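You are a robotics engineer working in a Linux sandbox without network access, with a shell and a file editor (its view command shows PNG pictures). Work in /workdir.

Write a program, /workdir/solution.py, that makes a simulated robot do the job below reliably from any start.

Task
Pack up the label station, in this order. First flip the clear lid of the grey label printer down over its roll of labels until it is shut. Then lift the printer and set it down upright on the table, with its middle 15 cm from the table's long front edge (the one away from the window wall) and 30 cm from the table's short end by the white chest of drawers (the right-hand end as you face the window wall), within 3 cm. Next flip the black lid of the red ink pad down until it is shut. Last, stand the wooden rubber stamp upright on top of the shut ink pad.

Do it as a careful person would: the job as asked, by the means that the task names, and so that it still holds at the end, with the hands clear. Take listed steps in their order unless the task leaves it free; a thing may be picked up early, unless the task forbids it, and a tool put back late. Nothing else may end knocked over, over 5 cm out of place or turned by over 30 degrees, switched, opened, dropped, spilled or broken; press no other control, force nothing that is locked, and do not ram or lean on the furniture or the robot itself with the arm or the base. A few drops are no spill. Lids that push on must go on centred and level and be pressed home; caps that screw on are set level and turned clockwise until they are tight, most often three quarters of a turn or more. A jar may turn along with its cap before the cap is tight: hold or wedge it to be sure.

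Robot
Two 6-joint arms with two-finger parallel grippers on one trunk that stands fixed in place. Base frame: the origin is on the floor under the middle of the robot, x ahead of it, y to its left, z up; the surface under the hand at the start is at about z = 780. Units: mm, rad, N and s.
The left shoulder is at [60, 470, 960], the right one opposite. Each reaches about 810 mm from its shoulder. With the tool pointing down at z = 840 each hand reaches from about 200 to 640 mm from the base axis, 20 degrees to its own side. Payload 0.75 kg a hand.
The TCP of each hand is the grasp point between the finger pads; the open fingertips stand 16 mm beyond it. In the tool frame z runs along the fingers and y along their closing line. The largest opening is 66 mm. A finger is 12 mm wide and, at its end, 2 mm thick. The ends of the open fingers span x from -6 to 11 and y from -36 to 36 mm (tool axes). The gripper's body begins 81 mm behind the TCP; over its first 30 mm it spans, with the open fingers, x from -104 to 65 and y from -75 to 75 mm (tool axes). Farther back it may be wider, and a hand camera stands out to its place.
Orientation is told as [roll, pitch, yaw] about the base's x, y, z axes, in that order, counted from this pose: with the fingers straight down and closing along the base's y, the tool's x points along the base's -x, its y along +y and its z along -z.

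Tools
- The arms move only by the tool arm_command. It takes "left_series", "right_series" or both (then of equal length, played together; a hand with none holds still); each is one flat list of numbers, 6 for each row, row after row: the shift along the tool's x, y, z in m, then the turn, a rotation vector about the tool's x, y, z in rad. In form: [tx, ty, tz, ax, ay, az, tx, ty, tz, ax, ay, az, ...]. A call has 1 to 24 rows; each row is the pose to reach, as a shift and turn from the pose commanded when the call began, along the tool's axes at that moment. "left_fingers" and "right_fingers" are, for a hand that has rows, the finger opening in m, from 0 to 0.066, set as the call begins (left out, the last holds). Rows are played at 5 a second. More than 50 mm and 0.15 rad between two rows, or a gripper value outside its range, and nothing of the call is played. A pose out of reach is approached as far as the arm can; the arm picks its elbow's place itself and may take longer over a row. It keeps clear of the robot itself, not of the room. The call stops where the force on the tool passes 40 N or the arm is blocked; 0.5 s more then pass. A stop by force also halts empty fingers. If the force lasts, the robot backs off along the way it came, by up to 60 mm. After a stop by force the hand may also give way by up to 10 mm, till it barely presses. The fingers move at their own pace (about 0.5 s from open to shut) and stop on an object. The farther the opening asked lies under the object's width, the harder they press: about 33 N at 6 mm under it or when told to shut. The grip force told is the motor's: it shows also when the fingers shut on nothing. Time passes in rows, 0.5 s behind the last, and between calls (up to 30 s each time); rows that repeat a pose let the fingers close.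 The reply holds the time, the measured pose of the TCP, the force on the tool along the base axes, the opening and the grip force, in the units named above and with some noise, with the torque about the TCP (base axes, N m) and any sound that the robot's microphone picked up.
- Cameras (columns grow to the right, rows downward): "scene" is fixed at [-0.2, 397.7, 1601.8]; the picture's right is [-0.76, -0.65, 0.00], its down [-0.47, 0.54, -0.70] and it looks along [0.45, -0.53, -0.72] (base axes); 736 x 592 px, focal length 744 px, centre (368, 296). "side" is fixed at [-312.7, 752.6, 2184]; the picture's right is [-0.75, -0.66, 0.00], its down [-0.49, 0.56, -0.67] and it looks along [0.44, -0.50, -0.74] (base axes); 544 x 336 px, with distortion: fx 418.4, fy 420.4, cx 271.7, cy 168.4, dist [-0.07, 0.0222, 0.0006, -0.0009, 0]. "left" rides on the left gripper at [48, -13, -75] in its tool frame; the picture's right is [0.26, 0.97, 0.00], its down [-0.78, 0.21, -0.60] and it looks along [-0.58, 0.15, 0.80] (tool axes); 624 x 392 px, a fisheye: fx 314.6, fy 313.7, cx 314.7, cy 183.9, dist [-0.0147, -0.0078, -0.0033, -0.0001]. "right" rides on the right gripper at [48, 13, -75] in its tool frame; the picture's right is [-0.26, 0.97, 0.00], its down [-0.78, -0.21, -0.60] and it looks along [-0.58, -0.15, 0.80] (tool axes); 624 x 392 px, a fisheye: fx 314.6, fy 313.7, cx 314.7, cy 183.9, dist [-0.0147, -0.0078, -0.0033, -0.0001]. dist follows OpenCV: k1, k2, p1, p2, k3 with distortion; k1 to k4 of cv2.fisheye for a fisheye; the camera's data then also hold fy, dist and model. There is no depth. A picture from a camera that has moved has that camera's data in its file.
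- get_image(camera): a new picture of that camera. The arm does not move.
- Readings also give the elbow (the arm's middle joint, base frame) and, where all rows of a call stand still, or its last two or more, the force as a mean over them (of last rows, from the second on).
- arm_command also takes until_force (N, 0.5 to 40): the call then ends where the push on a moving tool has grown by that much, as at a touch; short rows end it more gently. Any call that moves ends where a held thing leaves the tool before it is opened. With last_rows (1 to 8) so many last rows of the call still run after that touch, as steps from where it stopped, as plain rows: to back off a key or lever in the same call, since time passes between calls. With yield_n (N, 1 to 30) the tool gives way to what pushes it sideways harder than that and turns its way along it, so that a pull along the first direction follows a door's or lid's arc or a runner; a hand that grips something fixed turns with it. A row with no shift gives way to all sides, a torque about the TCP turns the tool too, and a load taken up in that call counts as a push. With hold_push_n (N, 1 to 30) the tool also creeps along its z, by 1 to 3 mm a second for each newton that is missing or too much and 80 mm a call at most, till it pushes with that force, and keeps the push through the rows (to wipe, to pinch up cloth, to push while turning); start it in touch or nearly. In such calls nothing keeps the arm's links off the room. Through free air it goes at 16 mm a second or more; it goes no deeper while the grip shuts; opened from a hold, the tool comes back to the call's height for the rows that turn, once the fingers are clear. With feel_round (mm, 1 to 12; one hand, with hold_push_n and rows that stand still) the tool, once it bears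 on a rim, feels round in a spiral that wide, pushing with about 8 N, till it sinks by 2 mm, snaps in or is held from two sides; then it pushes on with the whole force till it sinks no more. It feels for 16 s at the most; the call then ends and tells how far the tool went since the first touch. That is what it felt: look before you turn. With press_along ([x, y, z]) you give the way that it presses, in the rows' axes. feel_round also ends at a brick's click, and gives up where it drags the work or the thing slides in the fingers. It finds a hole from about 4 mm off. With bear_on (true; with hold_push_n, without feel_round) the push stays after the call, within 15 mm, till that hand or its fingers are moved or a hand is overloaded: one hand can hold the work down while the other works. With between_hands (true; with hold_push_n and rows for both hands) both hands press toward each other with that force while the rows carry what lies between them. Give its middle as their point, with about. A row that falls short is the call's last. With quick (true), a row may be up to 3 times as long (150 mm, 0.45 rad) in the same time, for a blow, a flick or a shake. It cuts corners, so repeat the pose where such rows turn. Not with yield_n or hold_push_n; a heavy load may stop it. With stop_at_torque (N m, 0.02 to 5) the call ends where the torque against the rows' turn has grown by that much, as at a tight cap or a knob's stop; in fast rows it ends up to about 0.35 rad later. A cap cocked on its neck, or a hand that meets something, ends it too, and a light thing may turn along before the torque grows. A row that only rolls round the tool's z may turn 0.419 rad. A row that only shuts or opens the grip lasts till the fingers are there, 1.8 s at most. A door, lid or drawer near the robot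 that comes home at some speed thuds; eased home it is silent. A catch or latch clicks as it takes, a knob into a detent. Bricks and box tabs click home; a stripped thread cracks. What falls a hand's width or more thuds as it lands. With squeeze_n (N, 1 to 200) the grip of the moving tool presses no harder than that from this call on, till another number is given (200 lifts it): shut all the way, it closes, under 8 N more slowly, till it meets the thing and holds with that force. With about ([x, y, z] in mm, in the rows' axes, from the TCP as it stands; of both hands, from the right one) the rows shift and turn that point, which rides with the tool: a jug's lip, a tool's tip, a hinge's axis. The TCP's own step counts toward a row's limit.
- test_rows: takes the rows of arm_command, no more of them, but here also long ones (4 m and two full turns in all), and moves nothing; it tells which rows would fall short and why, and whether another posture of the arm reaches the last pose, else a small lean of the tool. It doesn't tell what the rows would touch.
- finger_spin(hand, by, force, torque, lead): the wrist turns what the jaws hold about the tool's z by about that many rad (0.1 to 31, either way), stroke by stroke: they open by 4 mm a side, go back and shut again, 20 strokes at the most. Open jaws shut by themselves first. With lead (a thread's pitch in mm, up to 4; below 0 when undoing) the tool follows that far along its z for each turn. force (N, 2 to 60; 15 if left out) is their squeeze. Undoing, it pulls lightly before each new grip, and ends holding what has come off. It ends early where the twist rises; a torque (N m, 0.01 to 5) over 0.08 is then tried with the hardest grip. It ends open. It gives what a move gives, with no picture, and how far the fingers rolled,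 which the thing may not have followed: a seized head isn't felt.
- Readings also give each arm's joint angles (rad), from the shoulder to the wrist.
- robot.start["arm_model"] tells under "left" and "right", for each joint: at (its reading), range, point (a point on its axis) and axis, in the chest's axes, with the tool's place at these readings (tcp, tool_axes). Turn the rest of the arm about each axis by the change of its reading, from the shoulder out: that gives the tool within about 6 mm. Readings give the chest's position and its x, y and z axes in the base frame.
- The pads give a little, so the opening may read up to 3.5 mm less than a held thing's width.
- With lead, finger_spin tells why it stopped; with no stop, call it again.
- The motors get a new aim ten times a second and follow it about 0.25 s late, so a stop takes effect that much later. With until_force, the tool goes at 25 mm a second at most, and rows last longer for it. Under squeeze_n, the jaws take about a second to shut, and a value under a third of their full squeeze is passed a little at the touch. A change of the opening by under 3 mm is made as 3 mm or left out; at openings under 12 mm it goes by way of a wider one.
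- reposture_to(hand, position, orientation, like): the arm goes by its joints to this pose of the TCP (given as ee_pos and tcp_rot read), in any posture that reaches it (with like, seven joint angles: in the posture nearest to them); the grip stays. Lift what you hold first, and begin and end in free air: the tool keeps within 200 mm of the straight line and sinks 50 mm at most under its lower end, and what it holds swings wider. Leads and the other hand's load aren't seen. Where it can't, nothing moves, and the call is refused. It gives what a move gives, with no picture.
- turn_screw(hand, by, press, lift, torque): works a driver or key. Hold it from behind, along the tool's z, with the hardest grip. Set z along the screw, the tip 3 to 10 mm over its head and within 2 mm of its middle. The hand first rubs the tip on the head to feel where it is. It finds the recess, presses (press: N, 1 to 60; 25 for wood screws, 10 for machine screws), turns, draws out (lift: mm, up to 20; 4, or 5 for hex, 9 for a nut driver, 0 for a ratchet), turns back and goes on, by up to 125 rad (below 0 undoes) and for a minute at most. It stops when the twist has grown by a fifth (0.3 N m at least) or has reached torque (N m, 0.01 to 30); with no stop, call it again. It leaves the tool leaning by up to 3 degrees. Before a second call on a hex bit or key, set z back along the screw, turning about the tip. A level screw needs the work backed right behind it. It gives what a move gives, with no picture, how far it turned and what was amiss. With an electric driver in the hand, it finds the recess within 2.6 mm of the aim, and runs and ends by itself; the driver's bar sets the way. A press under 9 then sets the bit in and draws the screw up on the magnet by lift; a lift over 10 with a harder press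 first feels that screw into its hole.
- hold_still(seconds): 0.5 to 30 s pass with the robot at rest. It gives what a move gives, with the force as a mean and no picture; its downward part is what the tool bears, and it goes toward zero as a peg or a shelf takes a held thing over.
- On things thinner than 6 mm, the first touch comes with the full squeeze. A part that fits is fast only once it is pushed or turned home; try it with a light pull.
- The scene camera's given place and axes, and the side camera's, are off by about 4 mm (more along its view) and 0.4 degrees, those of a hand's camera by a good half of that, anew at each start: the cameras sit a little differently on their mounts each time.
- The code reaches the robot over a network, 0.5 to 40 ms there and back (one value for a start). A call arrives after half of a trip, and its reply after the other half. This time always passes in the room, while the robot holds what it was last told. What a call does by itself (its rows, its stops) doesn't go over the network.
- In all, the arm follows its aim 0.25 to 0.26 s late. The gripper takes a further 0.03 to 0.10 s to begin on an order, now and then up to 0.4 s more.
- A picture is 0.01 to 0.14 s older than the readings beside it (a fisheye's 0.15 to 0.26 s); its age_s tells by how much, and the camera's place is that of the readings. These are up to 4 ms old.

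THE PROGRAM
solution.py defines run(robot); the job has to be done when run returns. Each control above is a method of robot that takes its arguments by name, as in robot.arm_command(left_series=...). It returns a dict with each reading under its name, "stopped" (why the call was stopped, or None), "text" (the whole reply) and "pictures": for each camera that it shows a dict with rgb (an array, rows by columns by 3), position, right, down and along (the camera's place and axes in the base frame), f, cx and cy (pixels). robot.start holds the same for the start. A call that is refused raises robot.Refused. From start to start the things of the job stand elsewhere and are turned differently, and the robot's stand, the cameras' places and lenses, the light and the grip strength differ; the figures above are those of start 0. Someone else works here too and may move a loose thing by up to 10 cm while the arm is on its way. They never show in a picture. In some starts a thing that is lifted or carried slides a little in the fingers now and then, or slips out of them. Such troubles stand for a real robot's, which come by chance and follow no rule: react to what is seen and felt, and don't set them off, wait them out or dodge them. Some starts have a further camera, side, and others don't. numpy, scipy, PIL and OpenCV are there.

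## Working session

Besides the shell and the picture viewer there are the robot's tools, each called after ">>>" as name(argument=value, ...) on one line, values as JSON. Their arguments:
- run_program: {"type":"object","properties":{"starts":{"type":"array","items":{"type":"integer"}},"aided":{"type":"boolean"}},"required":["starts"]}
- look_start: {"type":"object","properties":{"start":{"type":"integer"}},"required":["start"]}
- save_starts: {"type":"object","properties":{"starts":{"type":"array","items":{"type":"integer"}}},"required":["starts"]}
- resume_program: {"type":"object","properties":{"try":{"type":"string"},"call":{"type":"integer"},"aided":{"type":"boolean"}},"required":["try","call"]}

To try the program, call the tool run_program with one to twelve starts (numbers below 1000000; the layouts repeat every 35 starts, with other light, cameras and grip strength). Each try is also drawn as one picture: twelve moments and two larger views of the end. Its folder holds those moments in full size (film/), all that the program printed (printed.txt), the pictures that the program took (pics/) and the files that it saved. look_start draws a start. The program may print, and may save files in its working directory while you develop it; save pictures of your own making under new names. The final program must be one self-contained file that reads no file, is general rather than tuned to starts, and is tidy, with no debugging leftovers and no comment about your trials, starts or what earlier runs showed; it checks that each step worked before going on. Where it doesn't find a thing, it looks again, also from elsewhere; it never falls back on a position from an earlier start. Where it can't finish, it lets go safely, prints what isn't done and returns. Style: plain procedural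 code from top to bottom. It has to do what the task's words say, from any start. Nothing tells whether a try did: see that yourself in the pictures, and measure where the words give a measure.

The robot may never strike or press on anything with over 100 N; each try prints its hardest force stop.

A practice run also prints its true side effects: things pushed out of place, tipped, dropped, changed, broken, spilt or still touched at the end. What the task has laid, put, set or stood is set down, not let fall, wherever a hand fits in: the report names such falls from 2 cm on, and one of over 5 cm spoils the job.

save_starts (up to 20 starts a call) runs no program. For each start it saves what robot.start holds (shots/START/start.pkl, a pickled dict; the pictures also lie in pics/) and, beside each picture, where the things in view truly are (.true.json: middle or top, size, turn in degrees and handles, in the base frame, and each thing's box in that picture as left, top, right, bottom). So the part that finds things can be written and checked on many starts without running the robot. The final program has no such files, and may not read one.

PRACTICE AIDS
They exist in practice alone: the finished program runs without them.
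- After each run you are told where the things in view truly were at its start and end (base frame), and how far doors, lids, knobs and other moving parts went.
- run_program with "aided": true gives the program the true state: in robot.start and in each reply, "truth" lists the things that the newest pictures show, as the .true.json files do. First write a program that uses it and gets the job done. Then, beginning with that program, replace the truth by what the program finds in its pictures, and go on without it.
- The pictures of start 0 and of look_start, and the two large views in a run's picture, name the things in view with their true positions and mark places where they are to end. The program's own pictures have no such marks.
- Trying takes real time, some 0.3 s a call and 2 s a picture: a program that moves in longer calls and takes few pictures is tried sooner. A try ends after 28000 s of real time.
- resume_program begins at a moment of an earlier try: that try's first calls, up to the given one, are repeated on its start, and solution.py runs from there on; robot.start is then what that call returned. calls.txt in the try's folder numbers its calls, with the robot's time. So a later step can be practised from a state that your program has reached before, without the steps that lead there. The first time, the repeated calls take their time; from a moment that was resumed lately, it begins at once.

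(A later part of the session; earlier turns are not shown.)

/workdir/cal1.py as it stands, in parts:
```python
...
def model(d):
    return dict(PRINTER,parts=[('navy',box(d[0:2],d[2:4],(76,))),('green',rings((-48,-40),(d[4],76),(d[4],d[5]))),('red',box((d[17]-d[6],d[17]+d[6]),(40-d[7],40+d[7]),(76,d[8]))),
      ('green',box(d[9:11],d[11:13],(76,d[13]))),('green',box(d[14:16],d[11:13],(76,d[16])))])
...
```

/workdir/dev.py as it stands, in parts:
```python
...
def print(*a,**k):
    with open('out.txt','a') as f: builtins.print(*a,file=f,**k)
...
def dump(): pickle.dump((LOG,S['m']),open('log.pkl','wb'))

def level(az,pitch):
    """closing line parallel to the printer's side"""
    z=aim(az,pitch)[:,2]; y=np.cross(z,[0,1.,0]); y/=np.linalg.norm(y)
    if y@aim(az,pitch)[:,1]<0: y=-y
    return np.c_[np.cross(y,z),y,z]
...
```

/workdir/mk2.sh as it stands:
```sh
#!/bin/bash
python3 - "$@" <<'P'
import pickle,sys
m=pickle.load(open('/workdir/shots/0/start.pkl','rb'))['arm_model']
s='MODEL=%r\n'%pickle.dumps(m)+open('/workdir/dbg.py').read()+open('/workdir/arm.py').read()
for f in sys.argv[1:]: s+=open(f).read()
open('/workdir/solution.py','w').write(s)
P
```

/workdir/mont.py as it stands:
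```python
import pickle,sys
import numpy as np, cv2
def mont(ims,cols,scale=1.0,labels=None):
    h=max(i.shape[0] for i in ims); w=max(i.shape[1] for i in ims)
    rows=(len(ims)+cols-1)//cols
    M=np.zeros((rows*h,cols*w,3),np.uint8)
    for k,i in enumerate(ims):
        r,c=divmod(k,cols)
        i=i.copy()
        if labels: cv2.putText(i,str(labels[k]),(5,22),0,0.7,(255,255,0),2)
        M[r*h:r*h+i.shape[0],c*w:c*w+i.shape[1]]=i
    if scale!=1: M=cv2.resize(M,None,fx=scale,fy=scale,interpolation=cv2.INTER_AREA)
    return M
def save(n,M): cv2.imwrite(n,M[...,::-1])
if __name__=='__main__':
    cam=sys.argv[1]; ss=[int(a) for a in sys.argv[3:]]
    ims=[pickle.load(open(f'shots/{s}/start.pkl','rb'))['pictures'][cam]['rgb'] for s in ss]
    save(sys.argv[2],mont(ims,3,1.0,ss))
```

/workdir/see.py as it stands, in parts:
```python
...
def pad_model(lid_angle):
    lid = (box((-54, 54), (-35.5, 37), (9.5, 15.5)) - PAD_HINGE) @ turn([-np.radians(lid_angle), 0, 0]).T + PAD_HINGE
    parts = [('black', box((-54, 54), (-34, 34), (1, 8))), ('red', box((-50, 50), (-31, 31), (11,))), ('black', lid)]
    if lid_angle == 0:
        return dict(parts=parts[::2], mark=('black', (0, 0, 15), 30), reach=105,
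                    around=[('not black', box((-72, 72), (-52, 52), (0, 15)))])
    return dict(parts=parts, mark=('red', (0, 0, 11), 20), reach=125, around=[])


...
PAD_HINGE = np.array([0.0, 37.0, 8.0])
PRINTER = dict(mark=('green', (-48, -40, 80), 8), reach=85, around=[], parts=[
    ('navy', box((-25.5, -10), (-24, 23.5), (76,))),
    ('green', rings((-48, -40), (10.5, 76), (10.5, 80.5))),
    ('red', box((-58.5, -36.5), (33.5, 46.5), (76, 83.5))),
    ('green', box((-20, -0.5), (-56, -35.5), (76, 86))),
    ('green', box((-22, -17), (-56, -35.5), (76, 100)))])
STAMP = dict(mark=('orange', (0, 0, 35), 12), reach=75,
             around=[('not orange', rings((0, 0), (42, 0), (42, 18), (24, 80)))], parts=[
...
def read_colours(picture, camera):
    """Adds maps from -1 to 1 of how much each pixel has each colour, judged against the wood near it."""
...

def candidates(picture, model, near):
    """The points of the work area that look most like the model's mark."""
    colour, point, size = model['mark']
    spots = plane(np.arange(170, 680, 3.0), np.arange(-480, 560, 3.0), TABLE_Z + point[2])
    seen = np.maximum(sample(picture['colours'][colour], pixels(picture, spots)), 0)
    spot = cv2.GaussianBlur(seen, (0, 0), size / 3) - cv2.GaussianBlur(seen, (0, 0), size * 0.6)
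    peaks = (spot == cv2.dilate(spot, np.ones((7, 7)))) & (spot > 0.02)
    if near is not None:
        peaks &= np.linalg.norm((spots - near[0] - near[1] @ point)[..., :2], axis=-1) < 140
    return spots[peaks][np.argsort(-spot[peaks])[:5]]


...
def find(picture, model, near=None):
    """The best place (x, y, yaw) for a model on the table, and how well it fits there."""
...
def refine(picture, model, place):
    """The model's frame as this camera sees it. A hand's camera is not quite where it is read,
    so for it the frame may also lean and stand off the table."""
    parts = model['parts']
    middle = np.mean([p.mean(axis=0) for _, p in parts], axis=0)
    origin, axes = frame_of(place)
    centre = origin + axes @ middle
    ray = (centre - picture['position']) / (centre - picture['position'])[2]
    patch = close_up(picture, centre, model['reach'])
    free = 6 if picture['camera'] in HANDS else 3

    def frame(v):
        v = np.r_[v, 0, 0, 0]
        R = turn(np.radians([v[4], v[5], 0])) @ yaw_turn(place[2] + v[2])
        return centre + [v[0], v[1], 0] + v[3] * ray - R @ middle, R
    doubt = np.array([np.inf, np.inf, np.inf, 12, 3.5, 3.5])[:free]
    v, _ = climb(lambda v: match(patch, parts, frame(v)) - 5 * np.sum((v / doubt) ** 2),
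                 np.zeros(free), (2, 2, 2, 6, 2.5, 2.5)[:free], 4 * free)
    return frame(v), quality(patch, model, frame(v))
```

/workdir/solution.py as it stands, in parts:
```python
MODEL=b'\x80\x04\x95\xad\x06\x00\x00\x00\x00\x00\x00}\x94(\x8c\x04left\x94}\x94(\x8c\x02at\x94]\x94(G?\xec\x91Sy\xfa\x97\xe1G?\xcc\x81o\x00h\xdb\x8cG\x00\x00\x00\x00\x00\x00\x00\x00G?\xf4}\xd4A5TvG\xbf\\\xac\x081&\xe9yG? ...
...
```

View /workdir/v/a.png

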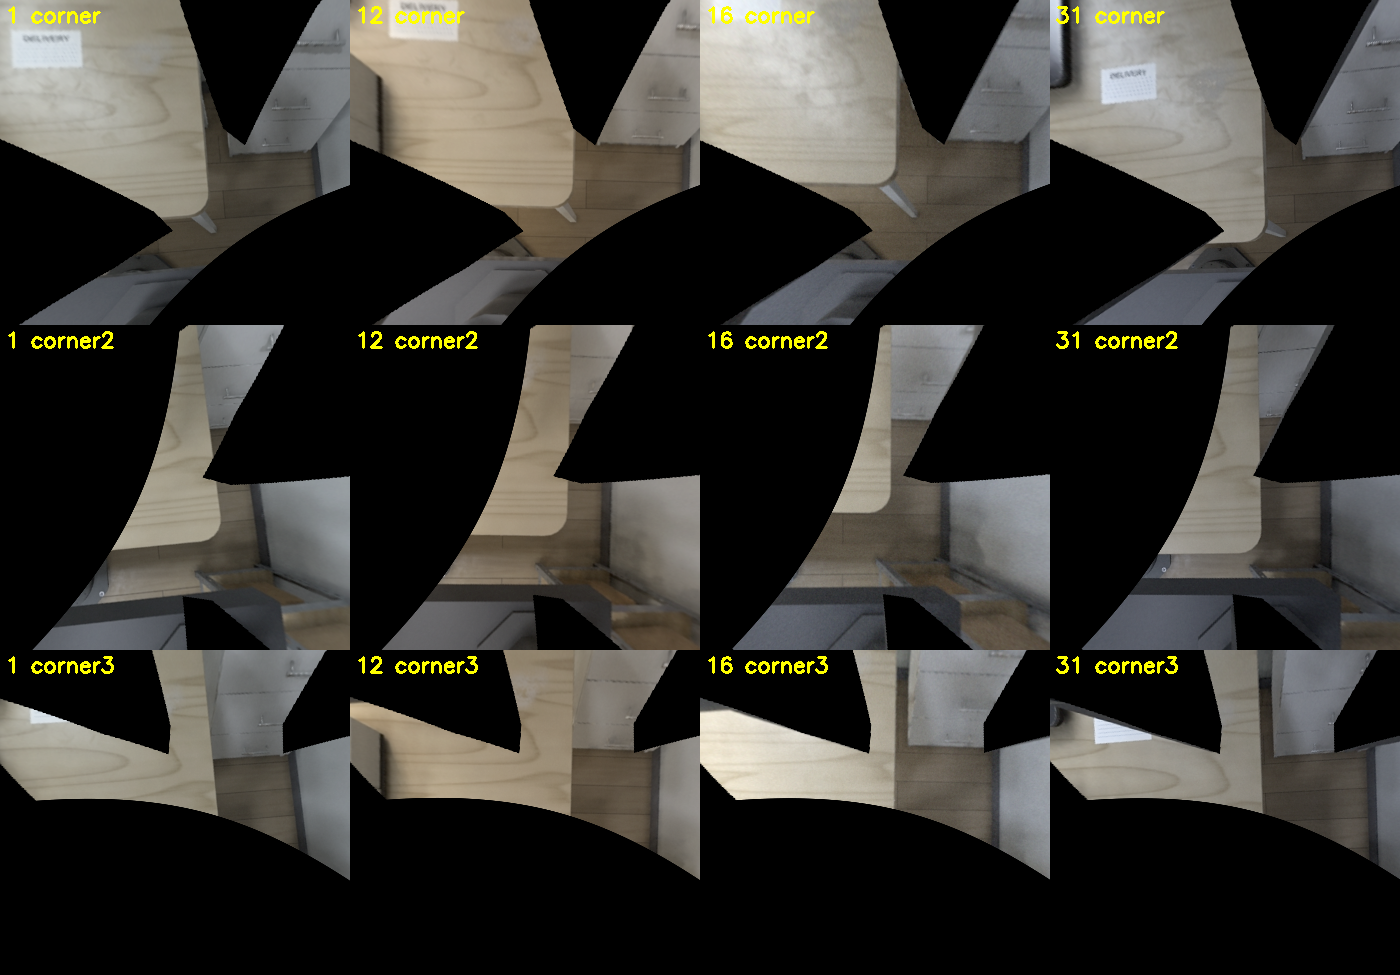

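```bash
cd /workdir; mkdir -p old; cp arm.py old/arm1.py; cp see.py old/see1.py; cat > arm.py <<'E'
import numpy as np
import cv2
from scipy.spatial.transform import Rotation

HANDS = ('left', 'right')
TABLE_Z = 780.0
UP = np.array([0.0, 0.0, 1.0])
LEVEL = np.array([1.0, 1.0, 0.0])
STATE = {}


class Unfinished(Exception):
    """A step cannot be completed."""


# ---------------------------------------------------------------- geometry
# A pose or frame is a pair (point, axes) in the base frame; a hand's point is between its fingertips.

def turn(vector):
    return Rotation.from_rotvec(vector).as_matrix()


def turn_between(a, b):
    return Rotation.from_matrix(b @ a.T).as_rotvec()


def yaw_turn(degrees):
    return turn([0, 0, np.radians(degrees)])


def azimuth(v):
    return np.degrees(np.arctan2(v[1], v[0]))


def unit(v):
    return v / np.linalg.norm(v)


def apart(a, b):
    """The level distance between two points."""
    return np.linalg.norm((a - b)[:2])


def at(frame, *point):
    return frame[0] + frame[1] @ np.array(point, float)


def at_height(point, height):
    return np.array([point[0], point[1], TABLE_Z + height])


def aim(az, pitch):
    """Tool axes with the fingers toward az, pitched down by so many degrees, and closing level."""
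    ahead, y, _ = yaw_turn(az).T
    z = ahead * np.cos(np.radians(pitch)) - UP * np.sin(np.radians(pitch))
    return np.c_[np.cross(y, z), y, z]


def between(a, b, step, swing=0.13):
    """Poses from a (left out) to b, at most step mm and swing rad apart."""
    w = turn_between(a[1], b[1])
    n = max(1, int(np.ceil(max(np.linalg.norm(b[0] - a[0]) / step, np.linalg.norm(w) / swing))))
    return [(a[0] + (b[0] - a[0]) * k / n, turn(w * k / n) @ a[1]) for k in range(1, n + 1)]


# ---------------------------------------------------------------- arm kinematics

JOINTS = [0, 1, 3, 4, 5, 6]
TOOL_DOWN = np.diag([-1.0, 1.0, -1.0])
TIP = 16.0
WRIST = 216.0
STIFFNESS = np.array([150.0, 140.0, 240.0, 75.0, 80.0, 60.0])
ZERO_DOUBT = np.radians([1.4, 0.5, 0.5, 2.5, 2.5, 3.5])


def forward(hand, q):
    """Fingertip point, tool axes, Jacobian at the fingertips and a point on each joint's axis."""
    m = STATE['model'][hand]
    R, t = np.eye(3), STATE['chest']
    points, axes = [], []
    for i, angle in zip(JOINTS, q):
        a, p = unit(np.array(m['axis'][i])), np.array(m['point'][i])
        points.append(R @ p + t)
        axes.append(R @ a)
        step = turn(a * (angle - m['at'][i]))
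        t = t + R @ (p - step @ p)
        R = R @ step
    u, _, vt = np.linalg.svd(R @ np.array(m['tool_axes']).T)
    tool = u @ vt
    tip = R @ np.array(m['tcp']) + t + TIP * tool[:, 2]
    points, axes = np.array(points), np.array(axes)
    return tip, tool, np.vstack([np.cross(axes, tip - points).T / 1000, axes.T]), points


def inverse(hand, tip, tool, q):
    """The joint angles near q that come closest to a pose."""
    low, high = np.array(STATE['model'][hand]['range'])[JOINTS].T
    weight = np.array([1, 1, 1, 0.3, 0.3, 0.3])
    for _ in range(80):
        p, R, J, _ = forward(hand, q)
        miss = np.r_[(tip - p) / 1000, turn_between(R, tool)] * weight
        if np.abs(miss).max() < 2e-5:
            break
        J = J * weight[:, None]
        d = np.linalg.solve(J.T @ J + 1e-5 * np.eye(6), J.T @ miss)
        q = np.clip(q + d * min(1, 0.2 / np.abs(d).max()), low, high)
    return q


def shoulder(hand):
    return np.array(STATE['model'][hand]['point'][1]) + STATE['chest']


def stretch(hand, tip, tool):
    """Distance from the shoulder to the wrist."""
    return np.linalg.norm(tip - WRIST * tool[:, 2] - shoulder(hand))


def outward(hand, point):
    return azimuth(point - shoulder(hand))


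def steepest(hand, tip, az, most=88, least=35, limit=540):
    """The steepest pitch toward az that reaches a point without stretching the arm too far."""
    return next((p for p in range(most, least, -1) if stretch(hand, tip, aim(az, p)) < limit), least)


# ---------------------------------------------------------------- moving the soft arms

def note(reply):
    """Keep the readings and the sounds of a reply."""
    if 'time' in reply:
        STATE['reading'] = reply
    STATE['heard'] += ' '.join(line for line in reply.get('text', '').split('\n') if line.startswith('heard'))
    dev_reply(reply)  # DEV
    return reply


def read_joints(hand):
    return np.array(STATE['reading'][hand + '_joint angles'])[JOINTS]


def read_pose(hand):
    r = STATE['reading']
    tool = Rotation.from_euler('xyz', r[hand + '_tcp_rot']).as_matrix() @ TOOL_DOWN
    return np.array(r[hand + '_ee_pos']) + TIP * tool[:, 2], tool


def joints(hand):
    """The joint angles, corrected for what the hand's camera has shown of their zeros."""
    return read_joints(hand) + STATE[hand]['zero']


def measured(hand):
    return forward(hand, joints(hand))[:2]


def planned(hand):
    return forward(hand, STATE[hand]['q'])[:2]


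def shortfall(hand):
    return planned(hand)[0] - measured(hand)[0]


def opening(hand):
    return STATE['reading'][hand + '_grip_width']


def restart_plan(hand):
    STATE[hand].update(command=read_pose(hand), q=joints(hand), way=np.zeros(6), load=np.zeros(3), trim=np.zeros(6))


def play(hand, rows, fingers):
    """Send commanded fingertip poses; returns why they were stopped, if they were."""
    for first in range(0, len(rows), 24):
        p, R = STATE[hand]['command']
        tcp = p - TIP * R[:, 2]
        call = {hand + '_series': [float(v) for t, T in rows[first:first + 24] for v in np.r_[
            R.T @ (t - TIP * T[:, 2] - tcp) / 1000, Rotation.from_matrix(R.T @ T).as_rotvec()]]}
        if fingers is not None:
            call[hand + '_fingers'] = fingers / 1000
        reply = note(STATE['robot'].arm_command(**call))
        if reply['stopped'] or 'out of reach' in reply['text']:
            restart_plan(hand)
            return reply['stopped'] or 'out of reach'
        STATE[hand]['command'] = rows[first:first + 24][-1]
    return None


def command_for(hand, q, way):
    """The pose to command so that the joints come to rest at q despite sag, load and friction."""
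    arm = STATE[hand]
    _, tool, J, points = forward(hand, q)
    lever = apart(points[4] + 100 * tool[:, 2], points[0])
    sag = np.array([0, 5.8e-5 * lever - 0.005, 0.0058, 0, 0, 0]) + J[:3].T @ arm['load'] / STIFFNESS
    friction = np.array([0.001, 3.7e-5 * lever, 0.0072, 0.002, 0.003, 0.003])
    return forward(hand, q - arm['zero'] - sag + friction * way - arm['trim'])[:2]


def by_turns(hand, before, q, way):
    """Commands that drive shoulder and elbow one after the other, the rising one first.
    Near full stretch their friction together would read as a force that stops the arm."""
    rising, sinking = (1, 2) if way[1] < 0 else (2, 1)
    stages = np.linspace(before, q, 2 + int(abs(q[1] - before[1]) / 0.014))
    rise, sink = way.copy(), way.copy()
    rise[sinking], sink[rising] = -0.4, 0.4
    commands = []
    for a, b in zip(stages, stages[1:]):
        commands += [command_for(hand, np.where(np.arange(6) == sinking, a, b), rise)] * 2
        commands += [command_for(hand, b, sink)] * 2
    return commands


def move(hand, poses, step=40, push=0.0, fingers=None, hold=0):
    """Take the fingertips through poses, at step mm a row. push is the upward force expected on the hand."""
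    arm = STATE[hand]
    line = [planned(hand)]
    for pose in poses:
        line += between(line[-1], pose, step)
    rows = [arm['command']]
    for pose, load in zip(line[1:], np.linspace(arm['load'], push * UP, len(line))[1:]):
        before, q = arm['q'], inverse(hand, *pose, arm['q'])
        way = np.clip(arm['way'] + (q - before) / 0.001, -1, 1)
        arm.update(q=q, way=way, load=load)
        strained = way[1] * way[2] < -0.5 and stretch(hand, *pose) > 568 + 4.5 * min(push, 0)
        for command in by_turns(hand, before, q, way) if strained else [command_for(hand, q, way)]:
            rows += between(rows[-1], command, 45, 0.145)
    return play(hand, rows[1:] + rows[-1:] * hold, fingers)


def settle(hand, pose, step=20, push=0.0, fingers=None, within=1.5):
    """Move to a pose and take out what the soft joints leave of the way."""
    stopped = move(hand, [pose], step, push, fingers, hold=1)
    for _ in range(3):
        if stopped or np.linalg.norm(shortfall(hand)) < within:
            break
        _, tool, J, _ = forward(hand, joints(hand))
        J = J * np.array([1, 1, 1, 0.15, 0.15, 0.15])[:, None]
        miss = np.r_[shortfall(hand) / 1000, 0.15 * turn_between(tool, planned(hand)[1])]
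        STATE[hand]['trim'] -= 0.8 * np.linalg.solve(J.T @ J + 1e-4 * np.eye(6), J.T @ miss)
        stopped = move(hand, [pose], push=push, hold=1)
    return stopped


def set_fingers(hand, width):
    move(hand, [planned(hand)], push=STATE[hand]['load'][2], fingers=width, hold=4)


def travel(hand, tip, tool, clear=140, fingers=None):
    """Go up, across at least `clear` mm above the table and down to a pose, and come to rest there."""
    STATE[hand]['trim'] = np.zeros(6)
    for _ in range(3):
        here, held = planned(hand)
        top = max(clear, here[2] - TABLE_Z) if apart(here, tip) > 40 else 0
        path = [(at_height(p, max(p[2] - TABLE_Z, min(top, clear))), R) for p, R in ((here, held), (tip, tool))]
        if not move(hand, path + [(tip, tool)], fingers=fingers, hold=2):
            return
    raise Unfinished(f'the {hand} arm is stopped on its way')


def begin(robot):
    STATE.update(robot=robot, reading=robot.start, heard='')
    STATE.update(model=robot.start.get('arm_model') or pickle.loads(MODEL), chest=np.array([0, 0, 960.0]))  # DEV
    dev_reply(robot.start)  # DEV
    for hand in HANDS:
        STATE[hand] = dict(zero=np.zeros(6), doubt=np.diag(ZERO_DOUBT ** 2))
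        restart_plan(hand)
E
cat > dbg.py <<'E'
import pickle, builtins
import numpy as np
np.set_printoptions(precision=1,suppress=True,linewidth=200)
def dprint(*a,**k):
    with open('out.txt','a') as f: builtins.print(*a,file=f,**k)
def fmt(v,w=4,p=0): return ' '.join('%*.*f'%(w,p,x) for x in v)
def dev_reply(r):
    for t in r.get('truth',[]): STATE.setdefault('T',{})[t['name']]=t
    if 'time' not in r or r is STATE['robot'].start: return
    extra=[l for l in r.get('text','').split('\n') if not l.startswith(('left_','right_','time','chest','left joints','right joints','truth','stops so far'))]
    if extra: dprint('  >>',[l[:110] for l in extra])
def snap(c='scene'):
    return note(STATE['robot'].get_image(camera=c))
def truth(n): return STATE['T'][n]
def lag(hand):
    q = read_joints(hand)
    return q - inverse(hand, *STATE[hand]['command'], q)
def pose_text():
    T={t['name']:t for t in snap().get('truth',[])}
    t=truth('label printer'); c=np.array(t['centre'])
    y=[T[n]['axis'] for n in ('printer lid','printer power switch') if n in T]
    x=-np.array(T['printer lid latch']['axis']) if 'printer lid latch' in T else None
    o=' P %s yaw %d tilt %d'%(fmt(c),t['yaw']+90,t['tilt'])
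    if y and x is not None:
        y=np.array(y[0]); R=np.c_[x,y,np.cross(x,y)]
        o+=' FL,FR,RL,RR '+fmt([(c+R@[a,b,-40])[2]-780 for a,b in((-81,65),(-81,-65),(109,65),(109,-65))],3)
    return o
LOG=[]
def dev_log(tag,picture):
    LOG.append(dict(tag=tag,hand=picture['camera'],pic={k:v for k,v in picture.items() if k not in('colours','tone','free')},truth=dict(STATE.get('T',{})),width={h:opening(h) for h in HANDS},zero={h:STATE[h]['zero'].copy() for h in HANDS},q={h:read_joints(h) for h in HANDS}))
def dev_save():
    pickle.dump(LOG,open('log.pkl','wb'))
def dev_name(model):
    return {'green':'label printer','orange':'rubber stamp'}.get(model['mark'][0],'ink pad')
def dev_sight(camera,picture,model,frame,fit):
    n=dev_name(model); t=STATE.get('T',{}).get(n)
    dev_log(n+' '+model['mark'][0],picture)
    o='  t%3.0f %-5s %-7s q%.2f at %s yaw %4.0f lean %.1f'%(STATE['reading']['time'],camera,n.split()[1],fit,fmt(frame[0]),azimuth(frame[1][:,0]),np.degrees(np.arccos(min(1,frame[1][2,2]))))
    if t: o+=' | true %s yaw %d tilt %d'%(fmt(t['centre'][:2]),t['yaw']+90*(n=='label printer'),t['tilt'])
    if camera in HANDS: o+=' zero '+fmt(np.degrees(STATE[camera]['zero']),4,1)
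    dprint(o)
def r1(tag,h='right',frame=None,pic=False):
    tip=measured(h)[0]
    if frame is not None: tip=frame[1].T@(tip-frame[0])
    r=STATE['reading']
    dprint('%-6s t%3.0f tip %s d%3.0f e%s F%s lag%s w%.1f g%.0f'%(tag,r['time'],fmt(tip),stretch(h,*measured(h)),fmt(-shortfall(h),3),fmt(r[h+'_ft_force'],3),fmt(1000*lag(h)[:3],3),r[h+'_grip_width'],r[h+'_gripper_force']),pose_text() if pic and 'T' in STATE else '')
E
cat > look.py <<'E'


# ---------------------------------------------------------------- finding the things

PARKED = {'left': (np.array([330.0, 480.0, 1040.0]), aim(0, 82)),
          'right': (np.array([330.0, -440.0, 1040.0]), aim(0, 82))}


def park(hand):
    travel(hand, *PARKED[hand], clear=230, fingers=66)


def take_picture(camera):
    picture = dict(note(STATE['robot'].get_image(camera=camera))['pictures'][camera])
    if camera in HANDS:
        (read_tip, read_tool), (tip, tool) = forward(camera, read_joints(camera))[:2], measured(camera)
        R = tool @ read_tool.T
        picture.update({k: R @ picture[k] for k in ('right', 'down', 'along')},
                       position=tip + R @ (picture['position'] - read_tip))
    return read_colours(picture, camera)


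def learn_zeros(hand, picture, model, frame, yaw):
    """Things stand flat on the table, so any lean or height that a hand's camera sees in them is
    an error in the zeros of its joints. Corrects the zeros and returns the frame as it then is."""
    arm, middle = STATE[hand], middle_of(model)
    tip, _, J, _ = forward(hand, joints(hand))
    centre = at(frame, *middle)
    shifts = lambda point: 1000 * J[:3] + np.cross(J[3:].T, point - tip).T
    H = np.vstack([J[3:], shifts(centre)[2]])
    error = np.r_[turn_between(frame[1], yaw_turn(azimuth(frame[1][:, 0]) if yaw is None else yaw)),
                  TABLE_Z + middle[2] - centre[2]]
    noise = np.r_[np.radians([model['lean'], model['lean'], 90 if yaw is None else 1.5]), 3.5]
    doubt = arm['doubt'] + np.diag(0.1 * ZERO_DOUBT) ** 2
    gain = doubt @ H.T @ np.linalg.inv(H @ doubt @ H.T + np.diag(noise ** 2))
    change = gain @ error
    arm.update(zero=arm['zero'] + change, q=arm['q'] + change, doubt=doubt - gain @ H @ doubt)
    centre, camera = (p + shifts(p) @ change for p in (centre, picture['position']))
    centre = camera + (centre - camera) * (TABLE_Z + middle[2] - camera[2]) / (centre - camera)[2]
    axes = yaw_turn(azimuth(turn(J[3:] @ change) @ frame[1][:, 0]))
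    return centre - axes @ middle, axes


def sight(camera, model, near=None, yaw=None):
    """The frame of a thing in a new picture, or None if it isn't clearly there."""
    picture = take_picture(camera)
    place, fit = find(picture, model, near) if picture else (None, -1)
    if fit < 0.15:
        dprint('  sight', camera, dev_name(model), 'none %.2f' % fit)  # DEV
        if picture: dev_log('none', picture)  # DEV
        return None
    frame, fit = refine(picture, model, place)
    dev_sight(camera, picture, model, frame, fit)  # DEV
    if fit < (0.4 if camera in HANDS else 0.25):
        return None
    return learn_zeros(camera, picture, model, frame, yaw) if camera in HANDS else frame
E
python3 - <<'E'
s=open('/workdir/see.py').read()
s=s.replace("""    middle = np.mean([p.mean(axis=0) for _, p in parts], axis=0)
""","""    middle = middle_of(model)
""")
s=s.replace('''def candidates(''','''def middle_of(model):
    return np.mean([corners.mean(axis=0) for _, corners in model['parts']], axis=0)


def candidates(''')
s=s.replace("reach=105,","reach=105, lean=2.5,").replace("reach=125,","reach=125, lean=1.5,").replace("reach=85,","reach=85, lean=1.5,").replace("reach=75,","reach=75, lean=2.5,")
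open('/workdir/see.py','w').write(s)
E
cat > t8.py <<'E'
HINGE = np.array([110.0, 0.0, 63.0])
WEIGHT=8.5
def yaw_of(f): return azimuth(f[1][:,0])
def view(f,x,y,z,az,most=84):
    tip=at(f,x,y,z); az+=yaw_of(f)
    return tip,aim(az,steepest('right',tip,az,most,55,548))
def shut(frame):
    H='right'
    P = lambda *o: at(frame, *(HINGE + o))
    sweep, press = frame[1]@aim(68, 42), frame[1]@aim(50, 55)
    STATE['heard']=''
    arc = [P(88 * -np.cos(a) + 40 * np.sin(a), -35, 88 * np.sin(a) + 40 * np.cos(a) + 5)
           for a in np.radians([100, 85, 70, 55, 40, 25, 10])]
    move(H,[(P(-20,-140,120),sweep),(P(85, -110, 80), sweep), (P(85, -35, 80), sweep)], fingers=0); r1('behind',H,frame)
    sight('scene',PRINTER,frame)
    move(H,[(p, sweep) for p in arc] + [(P(-88, -15, 52), press)], step=15)
    for z,f in ((42,0),(38,0),(36,3),(36,6),(36,9),(36,12),(36,15)):
        move(H,[(P(-88, -15, z), press)], step=6, push=f)
        if 'click' in STATE['heard']: break
    r1('click%d'%f,H,frame)
    move(H,[(P(-88, -15, 70), press)])
def run(robot):
    begin(robot); H='right'
    park('left')
    f=sight('scene',PRINTER); y0=yaw_of(f)
    travel(H,*view(f,-60,0,175,0),clear=220); f=sight(H,PRINTER,f,y0)
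    travel(H,*view(f,-65,-55,165,55)); f=sight(H,PRINTER,f,y0)
    shut(f)
    travel(H,*view(f,-45,0,150,0),fingers=66); f=sight(H,PRINTER,f)
    travel(H,np.array([350,-400,1020.]),aim(-130,90),clear=200); dev_log('corner',take_picture(H))
    travel(H,np.array([390,-430,1000.]),aim(-100,90),clear=200); dev_log('corner2',take_picture(H))
    tb=truth('sorting table')['top']; g=np.array([tb[0]-276-7,tb[1]-508,780.])
    tip=at(f,-3,0,86); pitch=steepest(H,tip,yaw_of(f),86,72,535); dprint('pitch',pitch,'r',apart(tip,shoulder(H)))
    R=lambda: f[1]@aim(0,pitch)
    travel(H,at(f,-22,0,125),R(),clear=160); f=sight(H,PRINTER,f)
    settle(H,(at(f,-6,0.5,106),R()),10,fingers=58); r1('above',H,f)
    move(H,[(at(f,-5,0.5,86),R())],4,hold=1); r1('down',H,f); snap(H)
    move(H,[(at(f,-2,0,86),R())],2,fingers=52,hold=2); r1('in',H,f)
    set_fingers(H,0); r1('shut',H,f); snap(H)
    move(H,[(at(f,-2,0,90),R())],1.5,push=-WEIGHT)
    move(H,[(at(f,-2,0,128),R())],4,push=-WEIGHT,hold=1); r1('up',H,f,1)
    G=(g,np.eye(3))
    mid=(at(f,-2,0,128)+at(G,-2,0,128))/2
    move(H,[(mid,R())],8,push=-WEIGHT); r1('mid',H,f,1)
    f=G
    move(H,[(at(f,-2,0,128),R())],8,push=-WEIGHT); r1('over',H,f,1)
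    move(H,[(at(f,-2,0,96),R())],4,push=-WEIGHT)
    move(H,[(at(f,-2,0,88),R())],1.5,hold=1); r1('down',H,f)
    set_fingers(H,57); r1('open',H,f)
    move(H,[(at(f,-4,0,115),R())],8)
    travel(H,*view(f,-40,0,145,0),fingers=66); f=sight(H,PRINTER,f); dprint('goal',g)
    dev_save()
E
./mk2.sh see.py look.py t8.py
```

```text
(no output)
```

>>> run_program(starts=[16,29,1], aided=true)

```text
start 16: the program ran to its end; ended at 96 s after 44 calls; force stops 3, the hardest at 40 N; side effects: none; picture: runs/033_start16/film.png
truly, at the start (base frame, mm): printer lid middle [563.0, -15.0, 890.0], turned to 105.0 degrees (shut 0.0, open 105.0); label printer middle [415.0, -15.0, 820.0], turned -90.0 degrees; sorting table top [756.0, 308.0, 780.0], turned -90.0 degrees; ink pad lid middle [498.0, 134.0, 822.0], turned to 100.3 degrees (shut 0.0, open 178.0); rubber stamp middle [396.0, 294.0, 819.0], turned 51.0 degrees; ink pad middle [457.0, 159.0, 787.0], turned -121.0 degrees; printer power switch middle [366.0, 25.0, 859.0], turned to -12.0 degrees (shut -12.0, open 12.0); print key middle [367.0, -55.0, 858.0], slid to -0.0 (shut 0.0, open 3.0); printer lid latch middle [402.0, -60.0, 864.0], slid to -0.0 (shut 0.0, open 6.0); label roll middle [459.0, -15.0, 828.0], turned 0.0 degrees
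truly, at the end (base frame, mm): printer lid middle [515.0, -180.0, 868.0], turned to -0.0 degrees (shut 0.0, open 105.0); label printer middle [460.0, -182.0, 820.0], turned -88.0 degrees; sorting table top [756.0, 308.0, 780.0], turned -90.0 degrees; ink pad lid middle [498.0, 134.0, 822.0], turned to 100.3 degrees (shut 0.0, open 178.0); rubber stamp middle [396.0, 294.0, 819.0], turned 51.0 degrees; ink pad middle [457.0, 159.0, 787.0], turned -121.0 degrees; printer lid latch middle [449.0, -227.0, 864.0], slid to -0.0 (shut 0.0, open 6.0); print key middle [414.0, -224.0, 858.0], slid to -0.0 (shut 0.0, open 3.0); printer power switch middle [410.0, -144.0, 859.0], turned to -12.0 degrees (shut -12.0, open 12.0); label roll middle [518.0, -178.0, 828.0], turned -177.0 degrees; delivery card middle [680.0, -210.0, 780.0], turned -90.0 degrees; parcel scale tare button middle [705.0, -51.0, 809.0], slid to -0.0 (shut 0.0, open 2.0)
truly, parts that move: printer lid turns from 0 (shut) to 105 (open) degrees: 105 at the start, -0 to 105 on the way, -0 at the end; ink pad lid turns from 0 (shut) to 178 (open) degrees: 100.3 at the start, 100.3 to 100.3 on the way, 100.3 at the end; printer power switch turns from -12 (shut) to 12 (open) degrees: -12 at the start, -12 to -12 on the way, -12 at the end; print key slides from 0 (shut) to 3 (open) mm: -0 at the start, -0 to -0 on the way, -0 at the end; printer lid latch slides from 0 (shut) to 6 (open) mm: -0 at the start, -0 to -0 on the way, -0 at the end; parcel scale tare button slides from 0 (shut) to 2 (open) mm: -0 at the start, -0 to -0 on the way, -0 at the end

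start 29: the program ran to its end; ended at 111 s after 53 calls; force stops 4, the hardest at 40 N; side effects: none; picture: runs/033_start29/film.png
truly, at the start (base frame, mm): printer lid middle [613.0, -67.0, 890.0], turned to 105.0 degrees (shut 0.0, open 105.0); label printer middle [465.0, -67.0, 820.0], turned -90.0 degrees; sorting table top [706.0, 307.0, 780.0], turned -90.0 degrees; ink pad lid middle [447.0, 117.0, 822.0], turned to 100.3 degrees (shut 0.0, open 178.0); rubber stamp middle [329.0, 327.0, 819.0], turned -41.0 degrees; ink pad middle [460.0, 164.0, 787.0], turned 164.0 degrees; printer power switch middle [416.0, -27.0, 859.0], turned to -12.0 degrees (shut -12.0, open 12.0); print key middle [417.0, -107.0, 858.0], slid to -0.0 (shut 0.0, open 3.0); printer lid latch middle [452.0, -112.0, 864.0], slid to -0.0 (shut 0.0, open 6.0); label roll middle [509.0, -67.0, 828.0], turned 0.0 degrees; mailing bag middle [665.0, 291.0, 793.0], turned -164.0 degrees
truly, at the end (base frame, mm): printer lid middle [613.0, -67.0, 890.0], turned to 105.0 degrees (shut 0.0, open 105.0); label printer middle [465.0, -67.0, 820.0], turned -90.0 degrees; sorting table top [706.0, 307.0, 780.0], turned -90.0 degrees; ink pad lid middle [447.0, 117.0, 822.0], turned to 100.3 degrees (shut 0.0, open 178.0); rubber stamp middle [329.0, 327.0, 819.0], turned -41.0 degrees; ink pad middle [460.0, 164.0, 787.0], turned 164.0 degrees; print key middle [417.0, -107.0, 858.0], slid to -0.0 (shut 0.0, open 3.0); printer lid latch middle [452.0, -112.0, 864.0], slid to -0.0 (shut 0.0, open 6.0); printer power switch middle [416.0, -27.0, 859.0], turned to -12.0 degrees (shut -12.0, open 12.0); label roll middle [509.0, -67.0, 828.0], turned 0.0 degrees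; delivery card middle [630.0, -210.0, 780.0], turned -90.0 degrees; parcel scale tare button middle [655.0, -51.0, 809.0], slid to -0.0 (shut 0.0, open 2.0)
truly, parts that move: printer lid turns from 0 (shut) to 105 (open) degrees: 105 at the start, 105 to 105 on the way, 105 at the end; ink pad lid turns from 0 (shut) to 178 (open) degrees: 100.3 at the start, 100.3 to 100.3 on the way, 100.3 at the end; printer power switch turns from -12 (shut) to 12 (open) degrees: -12 at the start, -12 to -12 on the way, -12 at the end; print key slides from 0 (shut) to 3 (open) mm: -0 at the start, -0 to -0 on the way, -0 at the end; printer lid latch slides from 0 (shut) to 6 (open) mm: -0 at the start, -0 to -0 on the way, -0 at the end; parcel scale tare button slides from 0 (shut) to 2 (open) mm: -0 at the start, -0 to -0 on the way, -0 at the end; scanner trigger slides from 0 (shut) to 4 (open) mm: -0 at the start, -0 to -0 on the way, -0 at the end; clear key slides from 0 (shut) to 3 (open) mm: -0 at the start, -0 to -0 on the way, -0 at the end

start 1: the program ran to its end; ended at 99 s after 46 calls; force stops 3, the hardest at 40 N; side effects: none; picture: runs/033_start1/film.png
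truly, at the start (base frame, mm): printer lid middle [582.0, -67.0, 890.0], turned to 105.0 degrees (shut 0.0, open 105.0); label printer middle [434.0, -67.0, 820.0], turned -90.0 degrees; sorting table top [706.0, 258.0, 780.0], turned -90.0 degrees; ink pad lid middle [358.0, 158.0, 822.0], turned to 100.3 degrees (shut 0.0, open 178.0); rubber stamp middle [522.0, 164.0, 819.0], turned -88.0 degrees; ink pad middle [383.0, 117.0, 787.0], turned 31.0 degrees; printer power switch middle [385.0, -27.0, 859.0], turned to -12.0 degrees (shut -12.0, open 12.0); print key middle [386.0, -107.0, 858.0], slid to -0.0 (shut 0.0, open 3.0); printer lid latch middle [421.0, -112.0, 864.0], slid to -0.0 (shut 0.0, open 6.0); label roll middle [478.0, -67.0, 828.0], turned 0.0 degrees; mailing bag middle [665.0, 241.0, 793.0], turned -164.0 degrees
truly, at the end (base frame, mm): printer lid middle [457.0, -232.0, 868.0], turned to 0.3 degrees (shut 0.0, open 105.0); label printer middle [402.0, -232.0, 820.0], turned -89.0 degrees; sorting table top [706.0, 258.0, 780.0], turned -90.0 degrees; ink pad lid middle [358.0, 158.0, 822.0], turned to 100.3 degrees (shut 0.0, open 178.0); rubber stamp middle [522.0, 164.0, 819.0], turned -88.0 degrees; ink pad middle [383.0, 117.0, 787.0], turned 31.0 degrees; printer lid latch middle [389.0, -277.0, 864.0], slid to -0.0 (shut 0.0, open 6.0); print key middle [354.0, -272.0, 858.0], slid to -0.0 (shut 0.0, open 3.0); printer power switch middle [353.0, -192.0, 859.0], turned to -12.0 degrees (shut -12.0, open 12.0); label roll middle [461.0, -231.0, 828.0], turned -179.0 degrees; delivery card middle [630.0, -260.0, 780.0], turned -90.0 degrees; parcel scale tare button middle [655.0, -101.0, 809.0], slid to -0.0 (shut 0.0, open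 2.0)
truly, parts that move: printer lid turns from 0 (shut) to 105 (open) degrees: 105 at the start, -0 to 105 on the way, 0.3 at the end; ink pad lid turns from 0 (shut) to 178 (open) degrees: 100.3 at the start, 100.3 to 100.3 on the way, 100.3 at the end; printer power switch turns from -12 (shut) to 12 (open) degrees: -12 at the start, -12 to -12 on the way, -12 at the end; print key slides from 0 (shut) to 3 (open) mm: -0 at the start, -0 to -0 on the way, -0 at the end; printer lid latch slides from 0 (shut) to 6 (open) mm: -0 at the start, -0 to -0 on the way, -0 at the end; parcel scale tare button slides from 0 (shut) to 2 (open) mm: -0 at the start, -0 to -0 on the way, -0 at the end; clear key slides from 0 (shut) to 3 (open) mm: -0 at the start, -0 to -0 on the way, -0 at the end; booking dial turns from -45 (shut) to 45 (open) degrees: 45 at the start, 45 to 45 on the way, 45 at the end
```

```bash
cd /workdir; cat > oo.sh <<'E'
#!/bin/bash
# oo.sh [run] [grep pattern]
n=$(ls -d runs/* | tail -1 | sed 's/runs.//; s/_.*//'); [ -n "$1" ] && [ "$1" != - ] && n=$(printf %03d $1)
for d in runs/${n}_*; do echo $d; grep -v "ik short" $d/out.txt | grep -E "${2:-.}" | cut -c1-${3:-170}; done
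E
chmod +x oo.sh; ./oo.sh
```

```text
runs/033_start1
  t  3 scene printer q0.47 at  417  -54  780 yaw    0 lean 0.0 | true  434  -67 yaw 0 tilt 0
  t  9 right printer q0.83 at  430  -78  769 yaw    6 lean 4.7 | true  434  -67 yaw 0 tilt 0 zero  0.0  0.0  0.0  0.0  0.0  0.0
  t 12 right printer q0.79 at  453  -76  777 yaw    1 lean 0.8 | true  434  -67 yaw 0 tilt 0 zero -0.6 -0.3 -0.2 -2.4 -2.1  4.2
behind t 24 tip  197  -37  151 d584 e  2  -2   8 F-29 -12   3 lag  0  -4  -3 w0.0 g21 
  sight scene label printer none -1.00
  >> ['heard: click']
click0 t 33 tip   24  -17  107 d454 e  2  -2   2 F  3   2   7 lag -1   1  -2 w0.0 g21 
  t 38 right printer q0.87 at  456  -78  782 yaw    1 lean 0.8 | true  434  -67 yaw 0 tilt 0 zero -0.7 -0.4 -0.3 -2.2 -2.4  4.4
pitch 77 r 555.734881173926
  t 50 right printer q0.77 at  459  -81  782 yaw    0 lean 0.4 | true  434  -67 yaw 0 tilt 0 zero -0.7 -0.3 -0.2 -2.5 -2.5  4.4
above  t 53 tip   -5   -0  106 d538 e  1  -1  -0 F-11 -13  -0 lag  3   6  16 w57.7 g0 
down   t 55 tip   -4    1   87 d534 e  1   0   1 F  3   4   6 lag  4   3   3 w57.7 g0 
in     t 56 tip   -3    1   87 d536 e -1   1   1 F-18 -18  -1 lag  7   6  15 w51.9 g1 
shut   t 58 tip   -3    1   86 d536 e -1   1  -0 F-12 -11   2 lag  7   8  13 w48.0 g27 
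up     t 62 tip   -3   -1  106 d546 e -1  -1 -22 F 12  13 -27 lag  5 118  31 w48.0 g27  P  433  -71  839 yaw 0 tilt 2 FL,FR,RL,RR  19  23  15  19
  >> ['stopped in row 2 (right hand): the force on the tool passed its limit at 40 N (the readings are from after the']
mid    t 63 tip   -3   -1  102 d546 e -0  -0  -0 F  1  -0  -5 lag  1   2  -3 w48.0 g27  P  433  -70  835 yaw 0 tilt 2 FL,FR,RL,RR  15  19  10  14
  >> ['stopped in row 12 (right hand): the force on the tool passed its limit at 40 N (the readings are from after th']
over   t 66 tip   30  164   92 d541 e -0  -0  -0 F  0  -0  -2 lag -1  -1   1 w48.0 g27  P  429  -76  825 yaw 0 tilt 3 FL,FR,RL,RR   6  10  -1   3
  >> ['stopped in row 16 (right hand): the force on the tool passed its limit at 40 N (the readings are from after th']
down   t 94 tip   -4    6   86 d402 e -2   6  -2 F 14  15 -12 lag 10  43 -11 w48.0 g28 
open   t 96 tip   -2    5   93 d401 e -0   5   5 F  8   8  -4 lag  4  23  -7 w56.9 g0 
  t 99 right printer q0.89 at  421 -241  780 yaw    1 lean 0.8 | true  402 -232 yaw 1 tilt 0 zero -0.7 -0.2 -0.2 -2.4 -2.6  4.4
goal [ 423. -250.  780.]
runs/033_start16
  t  3 scene printer q0.61 at  420  -14  780 yaw    1 lean 0.0 | true  415  -15 yaw 0 tilt 0
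  t  8 right printer q0.74 at  405  -16  770 yaw    0 lean 3.5 | true  415  -15 yaw 0 tilt 0 zero  0.0  0.0  0.0  0.0  0.0  0.0
  t 12 right printer q0.71 at  424  -19  776 yaw    1 lean 0.2 | true  415  -15 yaw 0 tilt 0 zero  0.0 -0.2 -0.1 -2.6 -0.7 -0.5
behind t 20 tip  198  -37  149 d580 e  3  -2   6 F -3  -2   5 lag -2   6 -17 w0.0 g22 
  sight scene label printer none 0.11
  >> ['heard: click']
click0 t 30 tip   24  -15  109 d470 e  2  -0   4 F -1  -2   7 lag  1  -0  -3 w0.0 g22 
  t 34 right printer q0.83 at  423  -18  781 yaw    1 lean 0.3 | true  415  -15 yaw 0 tilt 0 zero  0.0 -0.3 -0.2 -2.5 -0.6 -0.6
pitch 72 r 579.1419098187204
  t 46 right printer q0.72 at  423  -17  781 yaw    1 lean 0.6 | true  415  -15 yaw 0 tilt 0 zero  0.0 -0.3 -0.2 -2.6 -0.7 -0.5
above  t 48 tip   -6   -1  107 d554 e -0  -1   1 F-13 -18   1 lag  9   6  16 w58.0 g0 
down   t 50 tip   -4    2   95 d550 e  1   1   9 F  1   7  11 lag  8  -8  -1 w57.6 g0 
in     t 51 tip   -3    0   92 d551 e -1   0   6 F-16 -22   5 lag  9  -4  14 w52.4 g2 
shut   t 53 tip   -3   -0   93 d552 e -1  -0   7 F-15 -21   6 lag  8  -4  12 w49.6 g28 
up     t 57 tip   -2   -1  115 d561 e -0  -1 -13 F  8  13 -22 lag  4 103  32 w49.6 g28  P  411  -16  841 yaw 0 tilt 6 FL,FR,RL,RR  29  32   8  11
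  >> ['stopped in row 7 (right hand): the force on the tool passed its limit at 40 N (the readings are from after the']
mid    t 58 tip   -2   -1  112 d560 e -0  -0  -0 F  0  -0  -6 lag -0   0   3 w49.6 g28  P  410  -14  838 yaw 0 tilt 7 FL,FR,RL,RR  27  29   5   6
  >> ['stopped in row 11 (right hand): the force on the tool passed its limit at 40 N (the readings are from after th']
over   t 61 tip  -52  176  101 d555 e -0  -0  -0 F -1  -2  -4 lag  1   1  -1 w49.6 g28  P  412  -20  826 yaw 1 tilt 3 FL,FR,RL,RR  10  11  -1   0
  >> ['stopped in row 16 (right hand): the force on the tool passed its limit at 40 N (the readings are from after th']
down   t 91 tip   -7   14   97 d455 e -5  14   9 F 12  18  -5 lag 24  28 -16 w49.6 g28 
open   t 93 tip   -3    9   98 d454 e -1   9  10 F 14  14  -3 lag 11  23 -10 w57.3 g2 
  t 96 right printer q0.81 at  468 -185  780 yaw    3 lean 1.0 | true  460 -182 yaw 2 tilt 0 zero -0.0 -0.3 -0.2 -2.7 -0.8 -0.5
goal [ 473. -200.  780.]
runs/033_start29
  t  3 scene printer q0.36 at  457  -80  780 yaw    2 lean 0.0 | true  465  -67 yaw 0 tilt 0
  t  8 right printer q0.87 at  469  -71  782 yaw    6 lean 2.1 | true  465  -67 yaw 0 tilt 0 zero  0.0  0.0  0.0  0.0  0.0  0.0
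  t 11 right printer q0.80 at  468  -71  777 yaw    2 lean 1.8 | true  465  -67 yaw 0 tilt 0 zero -0.4  0.1  0.0  1.4 -0.4  3.0
behind t 36 tip  195  -37  146 d597 e  0  -2   3 F-16  -6   1 lag  1  -5  12 w0.0 g26 
  t 36 scene printer q0.37 at  458  -81  780 yaw    1 lean 0.0 | true  465  -67 yaw 0 tilt 0
  >> ['stopped in row 16 (right hand): the force on the tool passed its limit at 40 N (the readings are from after th']
  >> ['stopped in row 4 (right hand): the force on the tool passed its limit at 40 N (the readings are from after the']
  >> ['stopped in row 8 (right hand): the force on the tool passed its limit at 40 N (the readings are from after the']
  >> ['stopped in row 16 (right hand): the force on the tool passed its limit at 40 N (the readings are from after th']
click15 t 64 tip   15  -22   83 d460 e -7  -7 -16 F  6   4   5 lag -1  -7  -5 w0.0 g0 
  t 68 right printer q0.89 at  463  -66  782 yaw    2 lean 0.4 | true  465  -67 yaw 0 tilt 0 zero -0.4 -0.1 -0.1  2.2 -0.2  3.1
pitch 72 r 569.2949697153041
  t 81 right printer q0.71 at  462  -66  781 yaw    1 lean 1.6 | true  465  -67 yaw 0 tilt 0 zero -0.4 -0.0 -0.0  2.4 -0.3  3.2
above  t 85 tip   -5   -0  106 d540 e  1  -1   0 F  1   2   5 lag -1 -12  -4 w58.0 g0 
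down   t 87 tip   -7    2   95 d536 e -2   1   9 F  6  11  15 lag  7 -29 -14 w57.4 g0 
in     t 88 tip   -7    1   90 d537 e -5   1   4 F-16 -16   4 lag 11 -22   4 w51.9 g0 
shut   t 90 tip   -5   -3   82 d537 e -3  -3  -4 F -9 -10   1 lag  2  -8   2 w0.0 g25 
up     t 94 tip   -1   -1  144 d548 e  1  -1  16 F -1  -1 -10 lag  0  34  11 w0.0 g26  P  465  -67  820 yaw 0 tilt 0 FL,FR,RL,RR   0   0   0   0
mid    t 99 tip  -24  -69  140 d484 e -1   0  12 F 16  17   0 lag  4  27   1 w0.0 g26  P  465  -67  820 yaw 0 tilt 0 FL,FR,RL,RR   0   0   0   0
over   t102 tip   -3    1  138 d427 e -1   1  10 F 14  14  -1 lag  6  23  -7 w0.0 g26  P  465  -67  820 yaw 0 tilt 0 FL,FR,RL,RR   0   0   0   0
down   t106 tip   -7   -4   83 d411 e -5  -4  -5 F -1  -1   3 lag  3 -12  -4 w0.0 g26 
open   t108 tip   -7   -4   82 d411 e -5  -4  -6 F -2  -2   4 lag  3 -12  -4 w57.5 g0 
  sight right label printer none -1.00
goal [ 423. -201.  780.]
```

```bash
cd /workdir; ls runs/033_start16/pics | tr '\n' ' '; python3 - <<'E'
import glob,cv2,numpy as np
from mont import *
ims=[];names=[]
for s in (16,1):
    fs=sorted(glob.glob(f'runs/033_start{s}/pics/*right.png'))
    for f in fs[-4:-1]:
        i=cv2.imread(f)[...,::-1][0:230,120:470]
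        ims.append(cv2.resize((255*(i/255.)**0.6).astype(np.uint8),None,fx=1.5,fy=1.5,interpolation=cv2.INTER_CUBIC)); names.append(str(s)+f[-14:-4])
save('v/a.png',mont(ims,3,1,names))
E
```

```text
000_left.json 000_left.png 000_right.json 000_right.png 000_scene.json 000_scene.png 000_side.json 000_side.png 002_scene.json 002_scene.png 005_right.json 005_right.png 007_right.json 007_right.png 011_scene.json 011_scene.png 019_right.json 019_right.png 022_right.json 022_right.png 024_right.json 024_right.png 027_right.json 027_right.png 030_right.json 030_right.png 034_right.json 034_right.png 038_scene.json 038_scene.png 040_scene.json 040_scene.png 042_scene.json 042_scene.png 057_right.json 057_right.png 
```

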